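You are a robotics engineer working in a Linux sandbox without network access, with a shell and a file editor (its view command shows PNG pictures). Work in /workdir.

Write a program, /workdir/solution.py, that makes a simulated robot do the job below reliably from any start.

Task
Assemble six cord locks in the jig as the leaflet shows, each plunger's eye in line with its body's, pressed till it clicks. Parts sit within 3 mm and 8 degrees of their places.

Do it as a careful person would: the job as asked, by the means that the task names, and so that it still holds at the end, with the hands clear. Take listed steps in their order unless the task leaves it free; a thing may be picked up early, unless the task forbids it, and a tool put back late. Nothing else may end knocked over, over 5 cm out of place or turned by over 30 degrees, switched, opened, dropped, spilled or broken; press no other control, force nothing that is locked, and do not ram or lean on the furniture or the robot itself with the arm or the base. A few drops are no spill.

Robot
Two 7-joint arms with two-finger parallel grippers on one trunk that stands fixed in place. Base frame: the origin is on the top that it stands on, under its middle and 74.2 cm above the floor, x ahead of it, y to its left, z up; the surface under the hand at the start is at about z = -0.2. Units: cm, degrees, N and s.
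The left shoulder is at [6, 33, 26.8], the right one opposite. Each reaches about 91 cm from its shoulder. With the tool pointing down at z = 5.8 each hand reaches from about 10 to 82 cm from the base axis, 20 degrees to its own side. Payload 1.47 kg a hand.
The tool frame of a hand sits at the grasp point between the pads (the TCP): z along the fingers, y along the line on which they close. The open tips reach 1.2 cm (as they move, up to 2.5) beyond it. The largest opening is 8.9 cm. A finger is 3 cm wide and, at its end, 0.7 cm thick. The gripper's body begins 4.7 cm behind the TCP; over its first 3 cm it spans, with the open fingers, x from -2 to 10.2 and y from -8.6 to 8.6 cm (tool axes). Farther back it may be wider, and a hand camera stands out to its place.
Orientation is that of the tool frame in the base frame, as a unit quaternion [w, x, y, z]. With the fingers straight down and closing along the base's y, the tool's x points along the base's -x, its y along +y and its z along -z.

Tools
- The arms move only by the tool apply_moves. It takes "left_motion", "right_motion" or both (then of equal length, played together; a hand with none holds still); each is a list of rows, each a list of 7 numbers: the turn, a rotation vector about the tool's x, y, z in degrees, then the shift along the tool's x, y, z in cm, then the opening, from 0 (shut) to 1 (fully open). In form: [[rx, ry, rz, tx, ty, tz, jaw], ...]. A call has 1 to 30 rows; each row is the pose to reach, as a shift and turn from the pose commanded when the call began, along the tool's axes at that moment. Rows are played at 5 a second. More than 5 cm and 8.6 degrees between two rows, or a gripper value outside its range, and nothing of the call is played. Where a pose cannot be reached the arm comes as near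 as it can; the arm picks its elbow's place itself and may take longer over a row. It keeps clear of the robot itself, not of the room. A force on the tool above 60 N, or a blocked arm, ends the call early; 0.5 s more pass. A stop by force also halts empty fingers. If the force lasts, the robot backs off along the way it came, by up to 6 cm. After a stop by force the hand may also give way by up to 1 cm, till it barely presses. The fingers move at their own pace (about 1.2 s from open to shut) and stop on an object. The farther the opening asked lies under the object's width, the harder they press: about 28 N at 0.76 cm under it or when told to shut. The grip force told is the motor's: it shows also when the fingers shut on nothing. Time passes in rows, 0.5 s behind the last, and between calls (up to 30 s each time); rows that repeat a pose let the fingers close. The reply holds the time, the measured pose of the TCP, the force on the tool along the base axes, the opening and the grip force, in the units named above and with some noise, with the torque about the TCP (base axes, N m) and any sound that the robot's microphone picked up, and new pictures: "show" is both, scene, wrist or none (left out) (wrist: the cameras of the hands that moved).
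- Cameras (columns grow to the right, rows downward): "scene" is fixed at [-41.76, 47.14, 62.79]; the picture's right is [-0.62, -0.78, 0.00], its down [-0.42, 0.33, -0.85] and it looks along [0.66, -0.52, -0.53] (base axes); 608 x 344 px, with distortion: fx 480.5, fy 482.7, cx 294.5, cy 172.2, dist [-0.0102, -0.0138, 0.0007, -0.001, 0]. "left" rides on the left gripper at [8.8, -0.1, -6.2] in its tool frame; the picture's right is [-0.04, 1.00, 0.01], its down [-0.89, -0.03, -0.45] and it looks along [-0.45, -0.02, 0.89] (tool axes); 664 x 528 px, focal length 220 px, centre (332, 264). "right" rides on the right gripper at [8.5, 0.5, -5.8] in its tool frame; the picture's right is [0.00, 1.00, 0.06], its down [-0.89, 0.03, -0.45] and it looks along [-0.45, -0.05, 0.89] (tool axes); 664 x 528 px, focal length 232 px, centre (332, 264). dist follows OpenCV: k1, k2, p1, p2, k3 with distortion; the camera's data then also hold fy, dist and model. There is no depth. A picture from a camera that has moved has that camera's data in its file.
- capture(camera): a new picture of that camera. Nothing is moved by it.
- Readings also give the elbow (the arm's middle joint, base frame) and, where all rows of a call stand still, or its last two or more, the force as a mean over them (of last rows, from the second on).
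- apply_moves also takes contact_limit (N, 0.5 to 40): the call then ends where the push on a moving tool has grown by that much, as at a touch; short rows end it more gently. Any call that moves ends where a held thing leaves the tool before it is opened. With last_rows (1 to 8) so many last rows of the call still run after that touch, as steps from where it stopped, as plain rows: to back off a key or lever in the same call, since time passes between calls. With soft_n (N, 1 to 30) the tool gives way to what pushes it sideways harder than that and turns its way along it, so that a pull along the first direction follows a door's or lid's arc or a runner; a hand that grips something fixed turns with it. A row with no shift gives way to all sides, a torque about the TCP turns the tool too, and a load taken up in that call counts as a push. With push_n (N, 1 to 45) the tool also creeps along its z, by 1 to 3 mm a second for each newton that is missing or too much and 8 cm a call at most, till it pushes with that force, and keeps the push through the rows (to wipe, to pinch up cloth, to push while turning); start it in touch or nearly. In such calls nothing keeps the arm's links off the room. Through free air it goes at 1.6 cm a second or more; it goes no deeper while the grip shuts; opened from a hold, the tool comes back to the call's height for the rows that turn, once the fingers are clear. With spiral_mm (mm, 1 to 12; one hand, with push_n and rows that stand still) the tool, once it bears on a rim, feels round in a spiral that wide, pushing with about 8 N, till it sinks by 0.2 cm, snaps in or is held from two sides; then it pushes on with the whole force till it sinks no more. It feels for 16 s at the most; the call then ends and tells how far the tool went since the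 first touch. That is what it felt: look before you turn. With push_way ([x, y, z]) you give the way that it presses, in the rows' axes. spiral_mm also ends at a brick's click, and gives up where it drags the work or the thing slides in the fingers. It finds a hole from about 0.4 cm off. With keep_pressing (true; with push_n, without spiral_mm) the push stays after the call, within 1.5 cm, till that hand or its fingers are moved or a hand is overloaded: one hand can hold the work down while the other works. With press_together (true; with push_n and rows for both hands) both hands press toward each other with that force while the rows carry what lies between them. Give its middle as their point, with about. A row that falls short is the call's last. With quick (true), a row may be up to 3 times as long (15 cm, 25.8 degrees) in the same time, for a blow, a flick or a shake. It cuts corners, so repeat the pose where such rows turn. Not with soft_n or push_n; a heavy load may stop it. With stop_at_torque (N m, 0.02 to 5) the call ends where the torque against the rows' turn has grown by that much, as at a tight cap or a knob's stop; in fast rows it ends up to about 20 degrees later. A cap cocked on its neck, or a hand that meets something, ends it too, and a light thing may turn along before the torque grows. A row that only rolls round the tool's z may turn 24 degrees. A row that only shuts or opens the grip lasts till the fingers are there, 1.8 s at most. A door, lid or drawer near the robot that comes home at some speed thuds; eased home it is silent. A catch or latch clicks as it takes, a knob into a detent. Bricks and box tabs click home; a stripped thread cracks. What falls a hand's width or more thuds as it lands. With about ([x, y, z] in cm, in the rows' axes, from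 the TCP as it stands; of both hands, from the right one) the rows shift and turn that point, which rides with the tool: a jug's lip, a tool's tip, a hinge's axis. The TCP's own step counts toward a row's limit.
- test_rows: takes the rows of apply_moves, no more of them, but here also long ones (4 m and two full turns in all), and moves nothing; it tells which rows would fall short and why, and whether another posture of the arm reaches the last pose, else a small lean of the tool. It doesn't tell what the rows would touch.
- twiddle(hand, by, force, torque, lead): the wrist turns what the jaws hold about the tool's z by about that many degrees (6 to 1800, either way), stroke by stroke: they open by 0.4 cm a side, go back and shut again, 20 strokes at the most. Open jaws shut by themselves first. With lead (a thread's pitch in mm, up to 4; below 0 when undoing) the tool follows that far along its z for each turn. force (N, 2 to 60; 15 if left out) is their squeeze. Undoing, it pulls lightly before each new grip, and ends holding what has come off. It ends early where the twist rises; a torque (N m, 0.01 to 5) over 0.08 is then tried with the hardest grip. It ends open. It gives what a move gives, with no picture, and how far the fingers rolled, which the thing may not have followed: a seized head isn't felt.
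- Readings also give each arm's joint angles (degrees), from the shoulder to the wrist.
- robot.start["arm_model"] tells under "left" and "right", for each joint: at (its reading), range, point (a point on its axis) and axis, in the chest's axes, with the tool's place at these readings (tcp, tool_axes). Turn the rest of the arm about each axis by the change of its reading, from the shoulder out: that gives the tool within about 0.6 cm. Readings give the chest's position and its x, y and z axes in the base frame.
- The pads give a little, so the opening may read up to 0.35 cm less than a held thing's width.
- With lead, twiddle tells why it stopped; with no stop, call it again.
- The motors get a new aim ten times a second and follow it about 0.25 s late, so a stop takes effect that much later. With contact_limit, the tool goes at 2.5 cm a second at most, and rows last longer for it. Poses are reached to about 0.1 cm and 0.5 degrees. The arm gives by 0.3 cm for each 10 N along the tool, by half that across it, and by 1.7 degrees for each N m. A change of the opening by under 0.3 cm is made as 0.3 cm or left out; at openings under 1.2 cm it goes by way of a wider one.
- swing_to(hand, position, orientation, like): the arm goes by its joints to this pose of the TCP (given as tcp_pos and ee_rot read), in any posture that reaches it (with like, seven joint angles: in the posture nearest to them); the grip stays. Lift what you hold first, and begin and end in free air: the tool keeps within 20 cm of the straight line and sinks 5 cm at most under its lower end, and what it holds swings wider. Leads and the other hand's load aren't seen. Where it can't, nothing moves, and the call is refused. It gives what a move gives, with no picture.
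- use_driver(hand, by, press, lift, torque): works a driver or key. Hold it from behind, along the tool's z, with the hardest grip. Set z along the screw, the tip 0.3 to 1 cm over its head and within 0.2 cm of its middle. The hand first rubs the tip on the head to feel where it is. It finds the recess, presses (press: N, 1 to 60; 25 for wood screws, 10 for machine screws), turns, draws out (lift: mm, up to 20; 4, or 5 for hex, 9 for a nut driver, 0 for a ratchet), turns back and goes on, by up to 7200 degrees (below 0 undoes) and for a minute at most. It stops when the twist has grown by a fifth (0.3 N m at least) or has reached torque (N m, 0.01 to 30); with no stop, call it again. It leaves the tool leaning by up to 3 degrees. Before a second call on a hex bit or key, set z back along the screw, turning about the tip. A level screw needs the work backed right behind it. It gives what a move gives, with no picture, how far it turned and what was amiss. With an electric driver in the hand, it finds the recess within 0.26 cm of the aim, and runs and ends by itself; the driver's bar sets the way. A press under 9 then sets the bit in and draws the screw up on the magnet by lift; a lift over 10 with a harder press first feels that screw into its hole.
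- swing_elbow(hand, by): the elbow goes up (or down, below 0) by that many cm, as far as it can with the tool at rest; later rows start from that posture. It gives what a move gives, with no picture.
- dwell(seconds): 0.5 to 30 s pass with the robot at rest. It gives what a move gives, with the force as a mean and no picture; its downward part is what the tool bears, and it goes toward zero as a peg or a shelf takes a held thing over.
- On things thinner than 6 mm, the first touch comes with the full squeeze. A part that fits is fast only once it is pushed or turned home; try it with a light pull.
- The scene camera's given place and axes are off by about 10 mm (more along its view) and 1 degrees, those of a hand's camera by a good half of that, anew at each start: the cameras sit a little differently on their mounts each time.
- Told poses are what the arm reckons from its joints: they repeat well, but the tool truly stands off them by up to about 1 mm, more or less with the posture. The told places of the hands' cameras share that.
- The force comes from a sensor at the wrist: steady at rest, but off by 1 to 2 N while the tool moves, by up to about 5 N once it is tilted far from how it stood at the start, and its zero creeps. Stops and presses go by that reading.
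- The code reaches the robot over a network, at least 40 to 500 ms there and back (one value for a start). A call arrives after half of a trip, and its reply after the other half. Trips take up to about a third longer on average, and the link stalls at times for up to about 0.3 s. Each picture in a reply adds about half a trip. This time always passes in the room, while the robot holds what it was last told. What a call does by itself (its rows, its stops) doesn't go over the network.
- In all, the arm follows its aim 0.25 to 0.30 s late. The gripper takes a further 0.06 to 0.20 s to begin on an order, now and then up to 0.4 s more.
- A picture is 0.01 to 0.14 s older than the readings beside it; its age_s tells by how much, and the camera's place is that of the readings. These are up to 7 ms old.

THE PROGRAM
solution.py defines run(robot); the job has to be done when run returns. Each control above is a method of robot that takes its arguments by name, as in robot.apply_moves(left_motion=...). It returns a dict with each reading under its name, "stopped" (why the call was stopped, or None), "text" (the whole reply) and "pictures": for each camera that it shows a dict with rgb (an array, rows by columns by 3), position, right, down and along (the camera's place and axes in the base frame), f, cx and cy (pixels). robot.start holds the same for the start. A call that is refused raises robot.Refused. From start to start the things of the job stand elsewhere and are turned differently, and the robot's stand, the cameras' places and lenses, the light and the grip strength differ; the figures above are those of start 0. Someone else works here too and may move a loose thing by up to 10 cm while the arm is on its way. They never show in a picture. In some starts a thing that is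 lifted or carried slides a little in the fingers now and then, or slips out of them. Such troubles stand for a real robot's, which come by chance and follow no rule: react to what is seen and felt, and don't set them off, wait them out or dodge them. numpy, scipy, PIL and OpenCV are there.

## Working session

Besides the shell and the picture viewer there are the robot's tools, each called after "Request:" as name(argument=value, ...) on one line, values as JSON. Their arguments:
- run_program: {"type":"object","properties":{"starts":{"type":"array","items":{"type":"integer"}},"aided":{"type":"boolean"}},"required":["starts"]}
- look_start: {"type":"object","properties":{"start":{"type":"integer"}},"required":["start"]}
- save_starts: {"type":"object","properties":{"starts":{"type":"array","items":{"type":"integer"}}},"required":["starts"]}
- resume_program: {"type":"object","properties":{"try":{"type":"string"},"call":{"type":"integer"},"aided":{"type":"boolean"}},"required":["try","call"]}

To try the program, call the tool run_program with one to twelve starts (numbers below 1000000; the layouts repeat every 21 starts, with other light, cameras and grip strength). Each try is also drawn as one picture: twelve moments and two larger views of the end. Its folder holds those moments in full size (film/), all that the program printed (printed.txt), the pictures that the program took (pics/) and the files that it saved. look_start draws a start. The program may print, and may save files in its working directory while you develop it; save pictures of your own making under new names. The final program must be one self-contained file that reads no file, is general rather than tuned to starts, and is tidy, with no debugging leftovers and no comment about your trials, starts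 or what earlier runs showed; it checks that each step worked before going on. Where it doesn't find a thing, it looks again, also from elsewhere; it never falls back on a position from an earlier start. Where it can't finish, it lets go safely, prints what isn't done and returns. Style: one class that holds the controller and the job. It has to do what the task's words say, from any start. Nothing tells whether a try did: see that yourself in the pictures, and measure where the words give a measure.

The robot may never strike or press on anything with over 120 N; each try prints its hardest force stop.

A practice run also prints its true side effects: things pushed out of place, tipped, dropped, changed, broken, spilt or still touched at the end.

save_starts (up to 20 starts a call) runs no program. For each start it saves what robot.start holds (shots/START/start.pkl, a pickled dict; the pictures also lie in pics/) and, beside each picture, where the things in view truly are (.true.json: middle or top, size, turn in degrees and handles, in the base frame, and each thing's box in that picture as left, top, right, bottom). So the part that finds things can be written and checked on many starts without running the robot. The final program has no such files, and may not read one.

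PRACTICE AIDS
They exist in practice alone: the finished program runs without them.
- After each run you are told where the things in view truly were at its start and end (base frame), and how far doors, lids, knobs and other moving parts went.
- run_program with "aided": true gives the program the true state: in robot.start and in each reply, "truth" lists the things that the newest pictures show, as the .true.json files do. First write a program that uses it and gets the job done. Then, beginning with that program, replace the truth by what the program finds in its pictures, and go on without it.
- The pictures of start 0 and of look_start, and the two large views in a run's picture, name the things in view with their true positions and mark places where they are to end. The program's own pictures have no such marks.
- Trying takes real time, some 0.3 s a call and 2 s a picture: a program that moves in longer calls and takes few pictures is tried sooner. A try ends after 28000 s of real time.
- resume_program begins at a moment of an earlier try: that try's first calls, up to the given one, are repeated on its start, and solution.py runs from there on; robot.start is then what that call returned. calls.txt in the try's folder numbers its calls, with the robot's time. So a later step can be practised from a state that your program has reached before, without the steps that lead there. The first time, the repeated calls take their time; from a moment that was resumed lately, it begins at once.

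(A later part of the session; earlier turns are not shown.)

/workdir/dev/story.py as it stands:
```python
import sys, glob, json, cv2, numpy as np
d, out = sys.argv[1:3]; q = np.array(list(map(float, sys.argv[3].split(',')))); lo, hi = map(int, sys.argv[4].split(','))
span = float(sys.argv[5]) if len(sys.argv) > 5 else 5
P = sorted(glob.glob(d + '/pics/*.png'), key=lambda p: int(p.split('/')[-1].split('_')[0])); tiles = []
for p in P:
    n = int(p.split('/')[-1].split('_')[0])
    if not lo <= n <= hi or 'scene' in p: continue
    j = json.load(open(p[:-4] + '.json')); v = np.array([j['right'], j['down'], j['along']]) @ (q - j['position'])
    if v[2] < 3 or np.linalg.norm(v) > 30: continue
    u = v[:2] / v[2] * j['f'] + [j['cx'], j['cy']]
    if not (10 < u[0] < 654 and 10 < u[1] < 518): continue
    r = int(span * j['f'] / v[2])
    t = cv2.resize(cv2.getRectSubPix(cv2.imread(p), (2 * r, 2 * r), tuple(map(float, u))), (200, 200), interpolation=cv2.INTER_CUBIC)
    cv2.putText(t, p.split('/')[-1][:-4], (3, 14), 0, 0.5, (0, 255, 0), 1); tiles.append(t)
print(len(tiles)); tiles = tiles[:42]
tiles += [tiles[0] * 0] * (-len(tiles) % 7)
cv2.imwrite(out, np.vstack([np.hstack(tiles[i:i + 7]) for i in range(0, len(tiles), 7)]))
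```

```bash
cd /workdir && cat src/20_kin.py src/54_racks.py; cat dev/bear.py; python3 dev/story.py runs/058_start91567 /tmp/s.png 28.7,6.1,0 640,760 6
```

```text
    # ------------------------------------------------------------ kinematics

    def describe_arm(self, hand):
        """The arm's geometry with all joints at zero, and its present state."""
        start = self.robot.start
        model, chest = start["arm_model"][hand], np.array(start["chest position"])
        tool = pose_of(chest + model["tcp"],
                       Rotation.from_matrix(np.transpose(model["tool_axes"])).as_matrix())
        arm = Record(hand=hand, limits=np.array(model["range"]), axes=unit(model["axis"]),
                     points=chest + model["point"], gap=start[hand + "_finger_gap"], load=None)
        arm.limits[5, 0] = 2  # the wrist is never bent through its straight position
        links = self.links(arm, -np.array(model["at"]))[1:]
        arm.axes = np.round(np.einsum("nij,nj->ni", links[:, :3, :3], arm.axes))
        arm.points = placed(links, arm.points[:, None])[:, 0]
        arm.tool = links[-1] @ tool
        arm.aim = self.told_pose(arm)
        arm.mount = np.linalg.inv(arm.aim) @ self.told_camera(start["pictures"][hand])
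        arm.errors, arm.strains = np.zeros(12), {}
        return arm

    def other(self, arm):
        return self.arms["left" if arm.hand == "right" else "right"]

    def joints(self, arm):
        return np.array(self.reply[arm.hand + "_joint angles"])

    def told_pose(self, arm):
        quaternion = np.roll(self.reply[arm.hand + "_ee_rot"], -1)
        return pose_of(self.reply[arm.hand + "_tcp_pos"], Rotation.from_quat(quaternion).as_matrix())

    @staticmethod
    def links(arm, joints):
        """How far the foot and each link have moved from where they are at zero."""
        frames = [np.broadcast_to(np.eye(4), joints.shape[:-1] + (4, 4))]
        for i in range(7):
            rotation = turn(arm.axes[i], joints[..., i])
            frames.append(frames[-1] @ pose_of(arm.points[i] - rotation @ arm.points[i], rotation))
        return np.stack(frames, -3)

    def forward(self, arm, joints):
        return self.links(arm, joints)[..., 7, :, :] @ arm.tool

    def sag(self, arm, joints, errors):
        """What takes a told pose to the true one, given the errors of the joint readings."""
        return (self.forward(arm, joints + np.r_[errors[6:], 0])
                @ np.linalg.inv(self.forward(arm, joints)))

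    def tool_pose(self, arm):
        return self.sag(arm, self.joints(arm), arm.errors) @ self.told_pose(arm)

    def follow(self, arm, joints, pose):
        """The joints that reach a nearby pose with the least change; None if there are none."""
        for _ in range(30):
            links = self.links(arm, joints)[1:]
            tool = links[-1] @ arm.tool
            error = np.r_[(pose[:3, 3] - tool[:3, 3]) / 30,
                          np.radians(turn_vector(pose[:3, :3] @ tool[:3, :3].T))]
            if np.abs(error).max() < 1e-3:
                return joints
            axes = np.einsum("nij,nj->ni", links[:, :3, :3], arm.axes)
            levers = tool[:3, 3] - placed(links, arm.points[:, None])[:, 0]
            rates = np.c_[np.cross(axes, levers) / 30, axes]
            step = np.degrees(rates @ np.linalg.solve(rates.T @ rates + 1e-4 * np.eye(6), error))
            joints = joints + step * min(1, 12 / np.abs(step).max())
        return None

    @staticmethod
    def inverse(arm, pose):
        """All postures that reach a pose, in closed form for a sweep of the last joint."""
        shoulder, elbow, wrist = arm.points[[0, 3, 4]]
        sense, upper, fore = arm.axes[0, 2], elbow - shoulder, wrist - elbow
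        last = np.arange(-172.0, 173.0, 4.0)
        hand = pose[:3, :3] @ arm.tool[:3, :3].T @ turn(Z, -sense * last)
        span = pose[:3, 3] - hand @ (arm.tool[:3, 3] - wrist) - shoulder
        cosine = ((np.sum(span ** 2, 1) - upper @ upper - fore @ fore)
                  / (2 * np.linalg.norm(upper) * np.linalg.norm(fore)))
        bend = np.degrees(np.arccos(np.clip(cosine, -1, 1))) + angle_about(Y, fore, upper)
        bent = turn(Y, bend)
        folded, line = unit(upper + bent @ fore), unit(span)
        side = unit(np.cross(Z, line))
        aligned = (np.stack([line, side, np.cross(line, side)], -1)
                   @ np.stack([folded, Y + 0 * folded, np.cross(folded, Y)], -2))
        fifth, sixth = aligned @ bent @ Z, hand @ Y
        along5, along6 = np.sum(fifth * line, 1), np.sum(sixth * line, 1)
        square = -along5 * along6 / np.sqrt((1 - along5 ** 2) * (1 - along6 ** 2) + 1e-12)
        valid = (np.abs(cosine) < 0.97) & (np.abs(square) < 1)
        found = []
        for sign in (1, -1):
            swivel = (angle_about(line, fifth, sixth)
                      + sign * np.degrees(np.arccos(np.clip(square, -1, 1))))
            r = turn(line, swivel) @ aligned
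            w = np.swapaxes(r @ bent, 1, 2) @ hand
            for lean in (1, -1):
                angles = np.degrees([
                    sense * np.arctan2(lean * r[:, 1, 2], lean * r[:, 0, 2]),
                    lean * np.arccos(np.clip(r[:, 2, 2], -1, 1)),
                    sense * np.arctan2(lean * r[:, 2, 1], -lean * r[:, 2, 0]), np.radians(bend),
                    sense * np.arctan2(-w[:, 0, 1], w[:, 1, 1]),
                    np.arctan2(-w[:, 2, 0], w[:, 2, 2]), np.radians(last)])
                found.append(angles.T[valid])
        found = np.concatenate(found)
        return found[np.all((found > arm.limits[:, 0] + 3) & (found < arm.limits[:, 1] - 3), 1)]

    @staticmethod
    def tip_reach(gap):
        return np.interp(gap, *TIP_REACH)

    def finger_points(self, gap):
        """Points over the last 3 cm of both fingers, in the tool frame."""
        blade = itertools.product(np.linspace(-1.5, 1.5, 7), (0, 0.7), (0, 0.6, 1.2, 2, 3))
        rib = itertools.product((-0.8, 0, 0.8), (1.35,), (1.2, 2, 3))
        one = np.array([*blade, *rib]) * [1, 1, -1] + [0, gap / 2, self.tip_reach(gap)]
        return np.r_[one, one * [1, -1, 1]]

    def hand_balls(self, arm, gap, fingers=True):
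        """Balls that cover the gripper and its camera, with or without the finger ends."""
        one = [[0, 4.2, -7.1, 1.3], [0, 2.7, -5.9, 1.2], [0, 1.1, -4.6, 1.6]]
        if fingers:
            one += [[x, 0.5, z, 0.9] for x in (-0.9, 0.9) for z in (-0.6, -1.9, -3.2)]
        one = np.array(one) + [0, gap / 2, self.tip_reach(gap), 0]
        camera = np.r_[arm.mount[:3, 3] - 1.8 * arm.mount[:3, 2], 2.6]
        balls = np.r_[PALM_BALLS, [camera], one, one * [1, -1, 1, 1]]
        if fingers and arm.load:
            balls = np.r_[balls, [np.r_[arm.load.middle, 1.4]]]
        return balls

    def hand_gap(self, arm, pose, gap, solids, fingers=True):
        balls = self.hand_balls(arm, gap, fingers)
        return clearance(placed(pose, balls[:, :3]), balls[:, 3], solids)

    def arm_balls(self, arm, joints):
        """Middles and radii of the balls on the arm, followed by those on its hand."""
        links, hand = self.links(arm, joints), self.hand_balls(arm, arm.gap)
        middles = placed(links[..., ARM_BALLS[:, 0].astype(int), :, :],
                         (ARM_BALLS[:, 1:4] * [1, arm.axes[0, 2], 1] + arm.points[0])[:, None])[..., 0, :]
        return (np.concatenate([middles, placed(links[..., 7, :, :] @ arm.tool, hand[:, :3])], -2),
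                np.r_[ARM_BALLS[:, 4], hand[:, 3]])

    def gaps(self, arm, joints, other_joints=None):
        """For each posture: the gap to the robot itself, of the links to the room, of the hand."""
        middles, radii = self.arm_balls(arm, joints)
        other, count = self.other(arm), len(ARM_BALLS)
        theirs, their_radii = self.arm_balls(
            other, self.joints(other) if other_joints is None else other_joints)

        def between(mine, far, far_radii):
            apart = np.linalg.norm(middles[:, mine, None] - far[..., None, :, :], axis=-1)
            return (apart - radii[mine, None] - far_radii).min((1, 2))

        own = np.min([between(slice(16, None), middles[:, :2], radii[:2]) - 3.2,
                      between(slice(16, None), middles[:, 2:10], radii[2:10]) - 2.0,
                      between(slice(count + 1, None), middles[:, 10:18], radii[10:18]) + 1.5,
                      between(slice(5, None), theirs, their_radii) - 2.2,
                      clearance(middles[:, 5:], radii[5:], self.trunk)], axis=0)
        room = self.furniture() + self.fences
        return (own, clearance(middles[:, 5:count], radii[5:count], room),
                clearance(middles[:, count:], radii[count:], room + self.feet + self.part_boxes()))

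    @staticmethod
    def margins(arm, joints):
        return np.minimum(joints - arm.limits[:, 0], arm.limits[:, 1] - joints)

    def strain(self, arm, joints, other_joints=None):
        """How awkward each posture is; infinite where it is not allowed."""
        own, room, _ = self.gaps(arm, joints, other_joints)
        margin, wanted = self.margins(arm, joints), np.array([60, 30, 60, 12, 40, 30, 30])
        elbow = placed(self.links(arm, joints)[:, 3], arm.points[3:4])[:, 0]
        cost = (4 * np.sum(np.maximum(0, 1 - margin / wanted) ** 2, 1)
                + ((57 - elbow[:, 2]) / 20) ** 2 + np.sum((joints[:, [2, 4]] / 150) ** 2, 1)
                + (np.maximum(0, 4 - own) / 2) ** 2 + 3 * np.maximum(0, 0.6 - own)
                + (np.maximum(0, 7 - room) / 3) ** 2)
        allowed = (own > -1.6) & (room > 2.5) & (margin.min(1) > 2.5) & (elbow[:, 2] > 26)
        return np.where(allowed, cost, np.inf)

    def postures(self, arm, pose):
        """Allowed postures for a pose while the other arm is parked, with their strain."""
        joints = self.inverse(arm, pose)
        if not len(joints):
            return joints, np.zeros(0)
        cost = self.strain(arm, joints, self.parking(self.other(arm)))
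        return joints[np.isfinite(cost)], cost[np.isfinite(cost)]

    def least_strain(self, arm, pose):
        key = tuple(np.round(pose[:3] * [20, 20, 20, 1]).flat)
        if key not in arm.strains:
            arm.strains[key] = self.postures(arm, pose)[1].min(initial=np.inf)
        failures = sum(failed is arm and np.abs((pose - there) * [8, 8, 8, 1]).max() < 3
                       for failed, there in self.setbacks)
        return arm.strains[key] + 5 * failures

    @staticmethod
    def upright(arm, heading, last, bend=130):
        """A compact posture with the tool high up and pointing down."""
        return np.array([arm.axes[0, 2] * heading, -40, 0, bend, 0, 220 - bend, last], float)

    def parking(self, arm):
        """The posture in which an idle arm faces away from the work."""
        work = (self.jig.pose[:3, 3] if self.jig else 30 * X) - arm.points[0]
        away = np.degrees(np.arctan2(work[1], work[0])) + 80 * arm.axes[0, 2]
        return self.upright(arm, away, self.joints(arm)[6], 95)

    def edge_map(self, points):
        """How well the pictures agree on an edge at each point of a grid, at twice its normal's angle."""
        total, count = 0, 0.3
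        for view in self.views:
            top = np.log(self.pick_pixels(view.rgb, self.project(view, points)) + np.float32(15))
            slope = cv2.Sobel(top, -1, 1, 0) + 1j * cv2.Sobel(top, -1, 0, 1)
            weight = self.weight(view, points, self.trunk)
            total = total + weight * np.sum(slope ** 2, 2) / (np.sum(np.abs(slope) ** 2, 2) + 0.15)
            count = count + weight
        return total / count

    def weight(self, view, points, solids=()):
        """How much a picture counts at the points of a grid."""
        distance = np.linalg.norm(points - view.pose[:3, 3], axis=-1)
        return self.in_sight(view, points, solids) * (25 / np.maximum(distance, 22)) ** 3

    def find_racks(self):
        """Boxes round the two empty racks, which lie flat or stand on an edge."""
        step, centre, guesses = 0.2, 220, []
        for size in (RACK, np.take(RACK, [0, 2, 1])):
            length, width, height = np.multiply(size, self.scale)
            middle = np.r_[placed(self.jig.pose, np.array([[4, 8, 0]]))[0, :2], self.table + height]
            points = self.grid(pose_of(middle), *[(-centre * step, (centre + 0.5) * step)] * 2, step)
            edges = self.edge_map(points) * (clearance(points[..., None, :] - height * Z, 0, self.jig_boxes()) > 0.1)
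            a, b = round(length / 2 / step), round(width / 2 / step - 0.3)
            for yaw in np.arange(0, 180, 1.0):
                turned = cv2.warpAffine(np.float32(np.real(edges * np.exp(-2j * np.radians(yaw)))),
                                        cv2.getRotationMatrix2D((centre, centre), yaw, 1), None)
                along, across = cv2.blur(-turned, (a, 1)), cv2.dilate(cv2.blur(turned, (1, 2 * b - 1)), None)
                sides = np.array([np.roll(along, (i * b, j * (a // 2)), (0, 1)) for i in (1, -1) for j in (1, -1)]
                                 + [np.roll(across, j * a, 1) for j in (1, -1)])
                score = (sides.min(0) + sides.mean(0)) / 2
                for row, column in np.argwhere((score > 0.1) & (score == cv2.dilate(score, np.ones((41, 41))))):
                    place = middle + turn(Z, yaw) @ [(column - centre) * step, (row - centre) * step, -height / 2]
                    guesses.append((score[row, column],
                                    box(pose_of(place, turn(Z, yaw)), [length / 2, width / 2, height / 2], 0.3)))
        self.racks = []
        for _, rack in sorted(guesses, key=lambda guess: -guess[0]):
            spine = placed(rack.pose, np.linspace([-1, 0, -0.8], [1, 0, -0.8], 20) * rack.half)
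            if len(self.racks) < 2 and clearance(spine, 0.5, self.racks + self.jig_boxes()) > 0:
                shape = make_shape([(plate(*2 * rack.half[:2], 0.15), -rack.half[2], rack.half[2])])
                rack.pose = self.fit(shape, rack.pose, 1, self.nearest_views(rack.pose[:3, 3], 12),
                                     (0.2, 0.2, 0, 0, 0, 1, 0), (3, 2))[0]
                self.racks.append(rack)
exec(open('/workdir/dev/data.py').read())
import json
def bearings(name):
    """the first eight pictures of a run, calibrated"""
    f=f'/workdir/dev/cache/bear_{name}.pkl'
    if os.path.exists(f'/workdir/runs/{name}/J.pkl'):
        J0=from_run(name)[0]; J=CordLockJob(J0.robot); J.views=J0.views[:8]
        for v in J.views: v.arm=J.arms[v.arm.hand]; v.marks=None; J.locate_view(v)
        J.known=J0.jig.pose if J0.nests else None
    else:
        J=CordLockJob(Record(start=pickle.load(open('/workdir/shots/0/start.pkl','rb')))); J.known=None
        for p in sorted(glob.glob(f'/workdir/runs/{name}/pics/*t.png'))[:8]:
            pic=json.load(open(p[:-3]+'json')); pic['rgb']=cv2.imread(p)[...,::-1]
            a=J.arms[p[:-4].split('_')[-1]]; v=J.make_view(a,pic); v.tool=v.told@np.linalg.inv(a.mount); J.views.append(v)
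    if not os.path.exists(f):
        L=J.calibrate(); pickle.dump((L,[(a.errors,a.mount) for a in J.arms.values()]),open(f,'wb'))
    L,E=pickle.load(open(f,'rb'))
    for a,(e,m) in zip(J.arms.values(),E): a.errors,a.mount=e,m
    for v in J.views: J.locate_view(v)
    return J,L
RUNS=[os.path.basename(r) for r in sorted(glob.glob('/workdir/runs/*')) if os.path.basename(r)[:3] in ('025','032','034','039','041','043','044','045','048','049','052','053')]
def pic_view(J,p):
    pic=json.load(open(p[:-3]+'json')); pic['rgb']=cv2.imread(p)[...,::-1]
    a=J.arms[p[:-4].split('_')[-1]]; v=J.make_view(a,pic); v.tool=v.told@np.linalg.inv(a.mount0); v.n=int(p.split('/')[-1].split('_')[0]); return v
def from_pics(name,count=44):
    """a surveyed job from the pictures of an unaided run"""
    J=CordLockJob(Record(start=dict(pickle.load(open('/workdir/shots/0/start.pkl','rb')))))
    for a in J.arms.values(): a.mount0=a.mount
    P=sorted(glob.glob(f'/workdir/runs/{name}/pics/*t.png'),key=lambda p:int(p.split('/')[-1].split('_')[0]))
    f=f'/workdir/dev/cache/pics_{name}.pkl'
    if not os.path.exists(f):
        J.views=[pic_view(J,p) for p in P[:8]]; J.calibrate(); J.find_jig()
        J.views+=[pic_view(J,p) for p in P[8:count]]; L=J.calibrate(); jig=J.jig.pose
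        J.accept_jig(*J.fit_jig([jig @ pose_of(-0.4 * Y)], J.nearest_views(jig[:3, 3] + Z, 12))); J.find_leaflet(L); order=J.read_leaflet(); J.find_racks()
        pickle.dump(([(a.errors,a.mount) for a in J.arms.values()],J.jig,J.scale,J.table,J.leaflet,J.racks,order),open(f,'wb'))
    E,J.jig,J.scale,J.table,J.leaflet,J.racks,order=pickle.load(open(f,'rb'))
    for a,(e,m) in zip(J.arms.values(),E): a.errors,a.mount=e,m
    J.nests=[Record(number=i+1,colour=c,parts=[],checked=0,clicked=False,yaws={},seat=pose_of((NESTS[i]-NEST_DEPTH*Z)*J.scale)) for i,c in enumerate(order)]
    J.views=[pic_view(J,p) for p in P[:count]]
    for h in HANDS: J.reply[h+'_finger_gap']=2.4
    byn={int(p.split('/')[-1].split('_')[0]):p for p in P}
    return J,lambda *ns:[pic_view(J,byn[n]) for n in ns]
38
```

View /tmp/s.png

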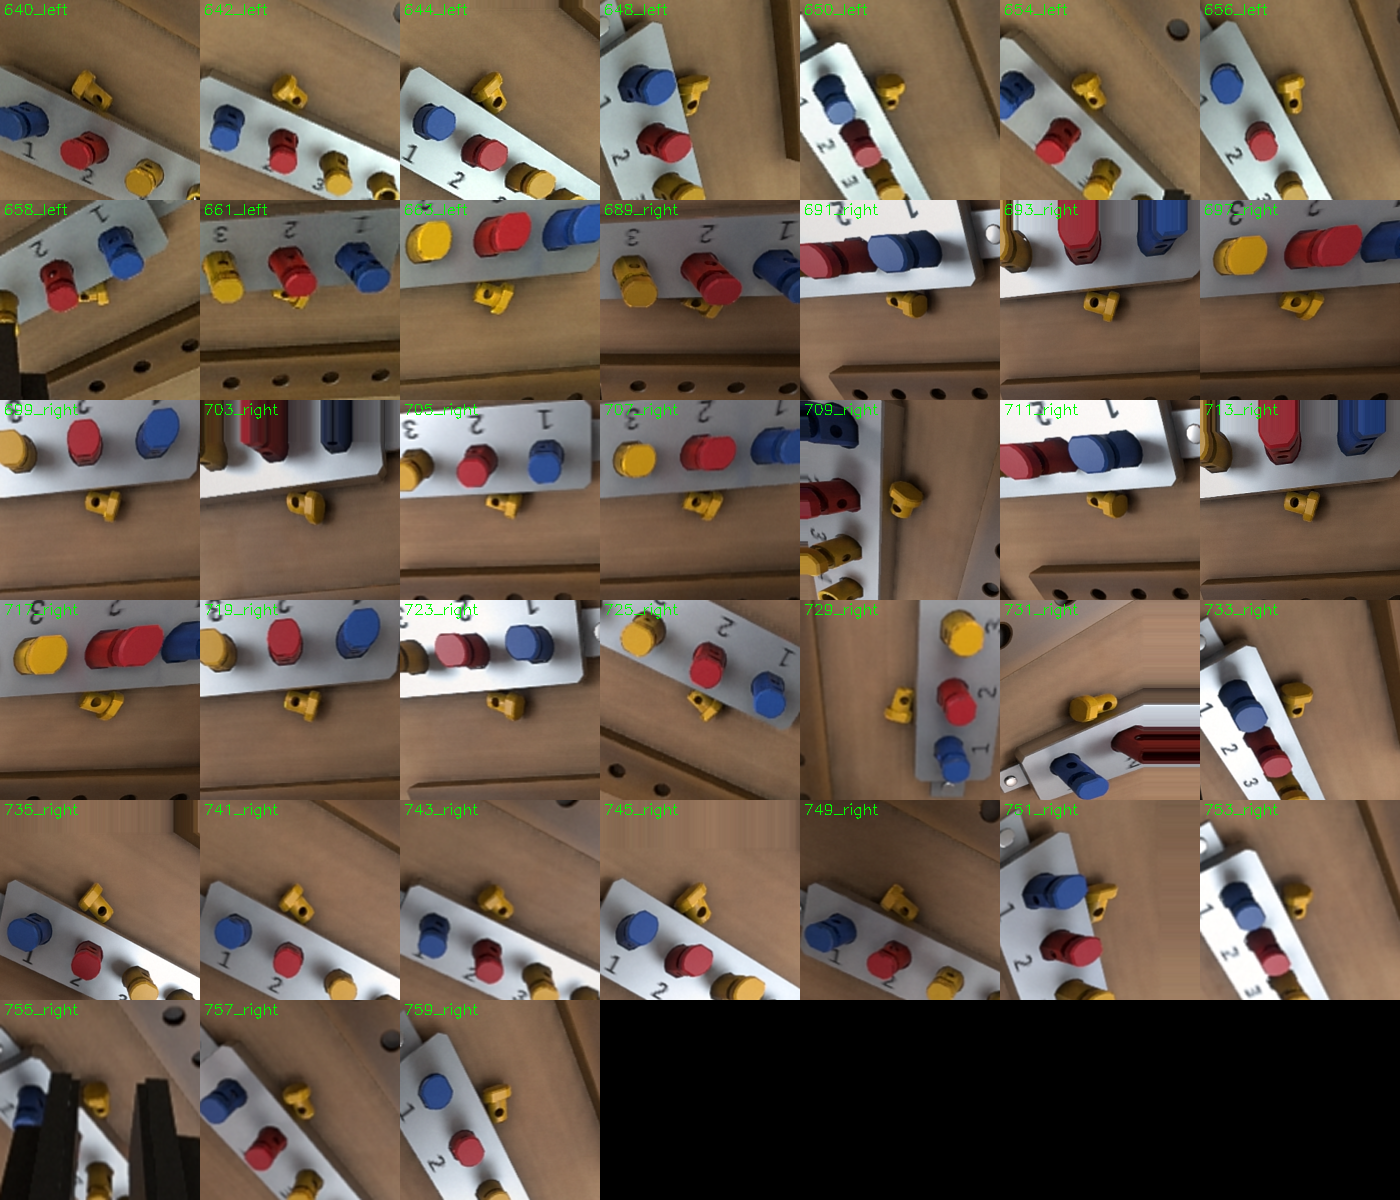

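```bash
cd /workdir && cat src/30_move.py src/05_util.py; cat dev/mk.sh dev/final.sh; ls dev
```

```text
    # ---------------------------------------------------------------- motion

    @staticmethod
    def line(start, end, step=4.5, spin=None):
        """Poses along a straight way; spin is the turn about the vertical taken on it."""
        turned = end[:3, :3] @ start[:3, :3].T
        if spin is None:
            spin = np.degrees(np.arctan2(turned[1, 0] - turned[0, 1], turned[0, 0] + turned[1, 1]))
        rest, shift = turn_vector(turn(Z, -spin) @ turned), end[:3, 3] - start[:3, 3]
        count = int(max(np.linalg.norm(shift) / step, np.linalg.norm(rest + spin * Z) / 8)) + 1
        share = np.arange(1, count + 1) / count
        tilts = Rotation.from_rotvec(np.outer(share, rest), degrees=True).as_matrix()
        return list(pose_of(start[:3, 3] + np.outer(share, shift),
                            turn(Z, share * spin) @ tilts @ start[:3, :3]))

    @staticmethod
    def rows(arm, poses):
        steps = np.linalg.inv(arm.aim) @ np.array(poses)
        opening = np.full(len(steps), np.clip(arm.gap / WIDEST, 0, 1))
        return {arm.hand + "_motion":
                np.c_[turn_vector(steps[:, :3, :3]), steps[:, :3, 3], opening].tolist()}

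    def listen(self):
        self.clicks += any(word in str(self.reply.get("heard")) for word in ("snap", "click"))

    def arrived(self, arm, way):
        """Note where on its way the arm is now aimed, and tell whether that is the end."""
        told, stopped = self.told_pose(arm), self.reply["stopped"]
        goal = min(way, key=lambda pose: np.linalg.norm(pose - told)) if stopped else way[-1]
        off = np.linalg.inv(goal) @ told
        off = np.r_[off[:3, 3], turn_vector(off[:3, :3])]
        beyond = off - np.clip(off, -LEAST_STEP, LEAST_STEP)
        on_way = np.all(np.abs(beyond) < 7 * LEAST_STEP) and (not stopped or "row's line" in stopped)
        arm.aim = goal @ small_pose(beyond) if on_way else told
        self.listen()
        if arm.load and self.reply[arm.hand + "_finger_gap"] < arm.gap + 0.15:
            arm.load, self.last_seen = None, arm.aim[:3, 3]
            raise RuntimeError("the part slipped out of the fingers")
        return on_way and not stopped

    def play(self, arm, poses, **options):
        """Take the tool through the poses; False if it was stopped or fell short."""
        for first in range(0, len(poses), 30):
            chunk = poses[first:first + 30]
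            self.reply = self.robot.apply_moves(**self.rows(arm, chunk), **options)
            if not self.arrived(arm, chunk):
                return False
        return True

    def slide(self, arm, goal, step=4.5, **options):
        return self.play(arm, self.line(arm.aim, goal, step), **options)

    def close_in(self, arm, goal, step=1.0, **options):
        """Slide to a true pose, allowing for the errors of the joint readings."""
        return self.slide(arm, np.linalg.inv(self.sag(arm, self.joints(arm), arm.errors)) @ goal, step, **options)

    def set_gap(self, arm, gap):
        arm.gap = gap
        self.play(arm, [arm.aim] * 2)
        return self.reply[arm.hand + "_finger_gap"]

    def way_is_free(self, arm, joints):
        """Whether a run of postures keeps its distance, or at least what its ends have."""
        fading = np.linalg.norm(self.forward(arm, joints)[:, None, :3, 3]
                                - self.forward(arm, joints[[0, -1]])[:, :3, 3], axis=-1)
        for gap, wanted in zip(self.gaps(arm, joints), (2.0, 3.5, 1.8)):
            if np.any(gap < np.minimum(wanted, (gap[[0, -1]] - 0.3 + 0.1 * fading).min(1))):
                return False
        return self.margins(arm, joints[1:]).min() > 2

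    def trail(self, arm, joints, poses):
        """The posture in which the arm ends if its tool follows the poses; None if it cannot."""
        trail = [joints]
        for pose in poses:
            joints = self.follow(arm, joints, pose)
            if joints is None or np.abs(joints - trail[-1]).max() > 35 or self.margins(arm, joints).min() < 0:
                return None
            trail.append(joints)
        return joints if self.way_is_free(arm, np.array(trail)) else None

    def retreat(self, arm, joints, pose):
        """The stop to which the tool can edge away from a pose where the arm is hemmed in."""
        def nudged(by):
            return pose_of(pose[:3, 3] + by[:3], turn(Z, 4 * by[3]) @ pose[:3, :3])

        poses, nudges = [pose], 1.5 * unit(list(itertools.product((0, 1, -1), repeat=4)))
        while len(poses) < 16 and self.gaps(arm, joints[None])[0] < (4 if poses[1:] else 2.5):
            near = [self.follow(arm, joints, nudged(by)) for by in np.eye(5)]
            if any(posture is None for posture in near):
                break
            trials = near[4] + nudges @ (near[:4] - near[4])
            gaps = np.c_[np.transpose(self.gaps(arm, trials)), self.margins(arm, trials) / 2]
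            best = np.argmin(np.sum(np.maximum(0, 5 - gaps) ** 2, 1))
            if best == 0:
                break
            joints, pose = trials[best], nudged(nudges[best])
            poses.append(pose)
        return Record(joints=joints, poses=poses)

    def back_off(self, arm):
        self.play(arm, self.retreat(arm, self.joints(arm), arm.aim).poses[1:])

    @staticmethod
    def to_open_space(arm, pose):
        """The level shift that brings a pose to the free space in front of the arm."""
        return np.r_[[29, arm.points[0, 1] / 3] - pose[:2, 3], 0]

    def straight_ways(self, arm, goal, *onward):
        """Yield the free ways of the tool to a pose and onward, low ones first, each with its last posture."""
        spin = angle_about(Z, arm.aim[:3, 1], goal[:3, 1])
        for lift, bow in ((None, 0), (0, 0), (3, 0), (3, 0.6), (9, 0), (9, 1)):
            for by in sorted(spin + np.array([0, 360, -360]), key=abs)[:2]:
                if lift is None:
                    poses = self.line(arm.aim, goal, spin=by)
                else:
                    height = max(arm.aim[2, 3], goal[2, 3]) + lift
                    begin, end = (raised(pose, height - pose[2, 3]) for pose in (arm.aim, goal))
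                    across = self.line(begin, end, spin=by)
                    half = (len(across) + 1) // 2
                    via, share = across[half - 1], half / len(across)
                    via = pose_of(bow * self.to_open_space(arm, via)) @ via
                    poses = (self.line(arm.aim, begin) + self.line(begin, via, spin=by * share)
                             + self.line(via, end, spin=by * (1 - share)) + self.line(end, goal))
                joints = self.trail(arm, self.joints(arm), poses)
                if joints is not None and onward:
                    joints = self.trail(arm, joints, onward)
                if joints is not None:
                    yield [*poses, *onward], joints

    def ways_out(self, arm, joints, pose):
        """The stops that the tool can reach from a pose by going up and toward open space."""
        stops = [Record(joints=joints, poses=[pose])]
        for lift, share in ((6, 0), (15, 0), (27, 0), (2, 0.5), (9, 0.5), (9, 1)):
            top = raised(pose, lift)
            poses = [pose, *self.line(pose, top),
                     *self.line(top, pose_of(share * self.to_open_space(arm, top)) @ top)]
            stops.append(Record(joints=self.trail(arm, joints, poses), poses=poses))
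        return [stop for stop in stops if stop.joints is not None]

    def swing_cost(self, arm, start, end):
        """What speaks against a swing: nearness to the robot itself; infinite if it is not free."""
        joints = np.linspace(start, end, int(np.abs(end - start)[:6].max() / 3) + 12)
        way = self.forward(arm, joints)[:, :3, 3]
        chord = way[-1] - way[0]
        share = np.clip((way - way[0]) @ chord / max(chord @ chord, 1e-6), 0, 1)
        if (np.linalg.norm(way - way[0] - np.outer(share, chord), axis=1).max() > 18
                or way[:, 2].min() < way[[0, -1], 2].min() - 4 or not self.way_is_free(arm, joints)):
            return np.inf
        return 80 * max(0, 4 - self.gaps(arm, joints)[0].min())

    def route(self, arm, goals, refused):
        """The best chain of stops, joined by swings, from here to one of the goals; or None."""
        starts, between = self.ways_out(arm, self.joints(arm), arm.aim), []
        for joints in np.linspace(starts[0].joints, goals[0].joints, 3):
            heading = angle_about(Z, X, self.forward(arm, joints)[:3, 3] - arm.points[0])
            joints = self.upright(arm, heading, joints[6])
            between.append(Record(joints=joints, poses=[self.forward(arm, joints)]))
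        chains = [(first, *via, last) for first in starts for last in goals
                  for count in range(4) for via in itertools.combinations(between, count)]
        costs = np.array([12.0 * (len(chain[0].poses) + len(chain[-1].poses)) for chain in chains])
        unchecked = {}
        for i, chain in enumerate(chains):
            for a, b in zip(chain, chain[1:]):
                costs[i] += np.linalg.norm(a.joints - b.joints) + 40
                unchecked.setdefault((id(a), id(b)), []).append(i)
        while np.isfinite(costs.min()):
            chain = chains[costs.argmin()]
            legs = [(a, b) for a, b in zip(chain, chain[1:]) if (id(a), id(b)) in unchecked]
            if not legs:
                return chain
            a, b = legs[0]
            alike = sum((550 / (1 + np.abs(leg - [a.joints, b.joints]).max())) ** 2 for leg in refused)
            costs[unchecked.pop((id(a), id(b)))] += alike + self.swing_cost(arm, a.joints, b.joints)
        return None

    def swing_leg(self, arm, joints, pose, splits=2):
        """One swing to a pose and posture, made in halves where the robot refuses it whole."""
        try:
            self.reply = self.robot.swing_to(
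                hand=arm.hand, position=pose[:3, 3].tolist(), like=joints.tolist(),
                orientation=np.roll(Rotation.from_matrix(pose[:3, :3]).as_quat(), 1).tolist())
        except self.robot.Refused:
            if not splits:
                raise
            half = (self.joints(arm) + joints) / 2
            return (self.swing_leg(arm, half, self.forward(arm, half), splits - 1)
                    and self.swing_leg(arm, joints, pose, splits - 1))
        return self.arrived(arm, [pose]) and np.abs(self.joints(arm) - joints).max() < 20

    def swing(self, arm, joints, pose):
        """Bring the tool to a pose and the arm to a posture; False if there is no free way."""
        goals, refused = self.ways_out(arm, joints, pose), []
        for _ in range(6):
            stops = self.route(arm, goals, refused)
            if not stops or not self.play(arm, stops[0].poses[1:]):
                return False
            try:
                for stop in stops[1:]:
                    if not self.swing_leg(arm, stop.joints, stop.poses[-1]):
                        return False
                return self.play(arm, stop.poses[-2::-1])
            except self.robot.Refused:
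                refused.append(np.array([self.joints(arm), stop.joints]))
        return False

    def park(self, arm):
        goal = self.parking(arm)
        if np.abs(self.joints(arm) - goal).max() < 10:
            return True
        self.back_off(arm)
        return self.swing(arm, goal, self.forward(arm, goal))

    def travel(self, arm, pose, hover=0.0):
        """Bring the tool through free air to a pose, or over it, with the other arm parked.

        A hand that carries a part keeps low, so it rather puts up with an awkward posture.
        """
        (joints, cost), goal = self.postures(arm, pose), raised(pose, hover)
        if not len(joints) or not self.park(self.other(arm)):
            return False
        rank = cost + np.linalg.norm(joints - self.joints(arm), axis=1) / 300
        for tolerated in cost.min() + np.array([5 if arm.load else 1, 5, 10, 50]):
            self.back_off(arm)
            best, untried = joints[rank.argmin()], rank.min() < 100
            rank[np.abs(joints - best).max(1) < 20] += 100
            over = self.follow(arm, best, goal)
            if over is None:
                continue
            gate = self.retreat(arm, over, goal)
            for poses, last in itertools.islice(self.straight_ways(arm, *gate.poses[::-1]), 2):
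                last = self.follow(arm, last, pose)
                if last is not None and self.strain(arm, last[None])[0] < tolerated:
                    if self.play(arm, poses):
                        return True
                    break
            if untried and self.swing(arm, gate.joints, gate.poses[-1]) and self.play(arm, gate.poses[-2::-1]):
                return True
        return False

    def hover(self, arm, pose):
        if not self.travel(arm, pose, HOVER):
            self.setbacks.append((arm, pose))
            raise RuntimeError("the arm found no free way")

    def easiest(self, options, patience=600):
        """Yield options (arm, pose, cost), best first, with the arm's strain counted in."""
        queue = [(option.cost, i, False) for i, option in enumerate(options)]
        heapq.heapify(queue)
        while queue:
            cost, i, counted = heapq.heappop(queue)
            if counted:
                options[i].cost = cost
                yield options[i]
            elif patience > 0:
                patience -= 1
                cost += self.least_strain(options[i].arm, options[i].pose)
                if np.isfinite(cost):
                    heapq.heappush(queue, (cost, i, True))


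def unit(v):
    v = np.asarray(v, float)
    return v / np.maximum(np.linalg.norm(v, axis=-1, keepdims=True), 1e-12)


def turn(axis, degrees):
    """The rotation matrix about an axis; a stack of them for an array of angles."""
    return Rotation.from_rotvec(np.radians(degrees)[..., None] * unit(axis)).as_matrix()


def turn_vector(matrix):
    return Rotation.from_matrix(matrix).as_rotvec(degrees=True)


def angle_about(axis, a, b):
    """The angle that takes a to b about an axis."""
    a, b = (v - axis * np.sum(v * axis, -1, keepdims=True) for v in (a, b))
    return np.degrees(np.arctan2(np.sum(np.cross(a, b) * axis, -1), np.sum(a * b, -1)))


def wrap(degrees, period=360.0):
    return (degrees + period / 2) % period - period / 2


def tilt(pose):
    """The angle between a frame's z and the vertical."""
    return np.degrees(np.arccos(np.clip(pose[..., 2, 2], -1, 1)))


def pose_of(position=(0, 0, 0), rotation=np.eye(3)):
    shape = np.broadcast_shapes(np.shape(position)[:-1], np.shape(rotation)[:-2])
    pose = np.zeros(shape + (4, 4))
    pose[..., :3, :3], pose[..., :3, 3], pose[..., 3, 3] = rotation, position, 1
    return pose


def small_pose(six):
    """The pose for a shift and a rotation vector."""
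    return pose_of(six[:3], Rotation.from_rotvec(six[3:], degrees=True).as_matrix())


def raised(pose, by):
    return pose_of(Z * by) @ pose


def spun(pose, degrees):
    """The pose turned about its own z."""
    return pose @ pose_of(rotation=turn(Z, degrees))


def placed(pose, points):
    """Points of a frame (or a stack of frames) in its parent's coordinates."""
    return points @ np.swapaxes(pose[..., :3, :3], -1, -2) + pose[..., None, :3, 3]


def box(pose, half, rounding=0.0):
    return Record(pose=pose, half=np.array(half, float), rounding=rounding)


def box_distance(points, solid):
    """Signed distance from a box whose upright edges are rounded."""
    d = np.abs((points - solid.pose[:3, 3]) @ solid.pose[:3, :3]) - solid.half
    a, b = d[..., 0] + solid.rounding, d[..., 1] + solid.rounding
    flat = np.hypot(np.maximum(a, 0), np.maximum(b, 0)) + np.minimum(np.maximum(a, b), 0)
    a, b = flat - solid.rounding, d[..., 2]
    return np.hypot(np.maximum(a, 0), np.maximum(b, 0)) + np.minimum(np.maximum(a, b), 0)


def clearance(points, radii, solids):
    """The least gap between balls (last but one axis) and any of the boxes."""
    gaps = [(box_distance(points, solid) - radii).min(-1) for solid in solids]
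    return np.min(gaps, axis=0) if gaps else np.full(points.shape[:-2], 99.0)
cd /workdir; cat src/*.py dev/dbg.py > solution.py; python3 -m py_compile solution.py && echo built
cd /workdir; cat src/*.py | grep -v "self\.note(" | python3 -c "
import sys
s=sys.stdin.read().replace('''    def note(self, *a, **k):
        pass

''','')
open('solution.py','w').write(s)"; python3 -m py_compile solution.py && echo final built
J0.pkl
J9.pkl
base0.py
bear.py
built.py
cache
cal_0_left.npy
cal_0_right.npy
cal_9_left.npy
cal_9_right.npy
common.py
data.py
dbg.py
e1.py
e2.py
e3.py
e4.py
e5.py
e6.py
e7.py
ed.py
exp0.py
final.sh
final_v1.py
final_v2.py
final_v3.py
final_v4.py
final_v5.py
final_v6.py
harness.py
kept.py
kin0.py
layouts.py
lg.sh
m.py
meas.py
mis.sh
mk.sh
mock.py
mont.py
over.py
pl.sh
res.py
show.py
src_v1
src_v3
src_v4
story.py
stub1.py
t1.py
t10.py
t11.py
t12.py
t13.py
t14.py
t15.py
t16.py
t17.py
t18.py
t19.py
t2.py
t20.py
t21.py
t22.py
t23.py
t24.py
t25.py
t26.py
t27.py
t28.py
t3.py
t30.py
t31.py
t32.py
t33.py
t34.py
t35.py
t36.py
t37.py
t38.py
t39.py
t4.py
t40.py
t41.py
t42.py
t43.py
t44.py
t45.py
t46.py
t47.py
t48.py
t49.py
t5.py
t50.py
t51.py
t52.py
t53.py
t54.py
t55.py
t56.py
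t57.py
t58.py
t59.py
t6.py
t60.py
t61.py
t62.py
t63.py
t64.py
t65.py
t66.py
t67.py
t68.py
t69.py
t7.py
t70.py
t71.py
t72.py
t73.py
t8.py
t9.py
tmp_mod.py
verify.py
x1.py
x2.py
x3.py
x4.py
x5.py
x6.py
```

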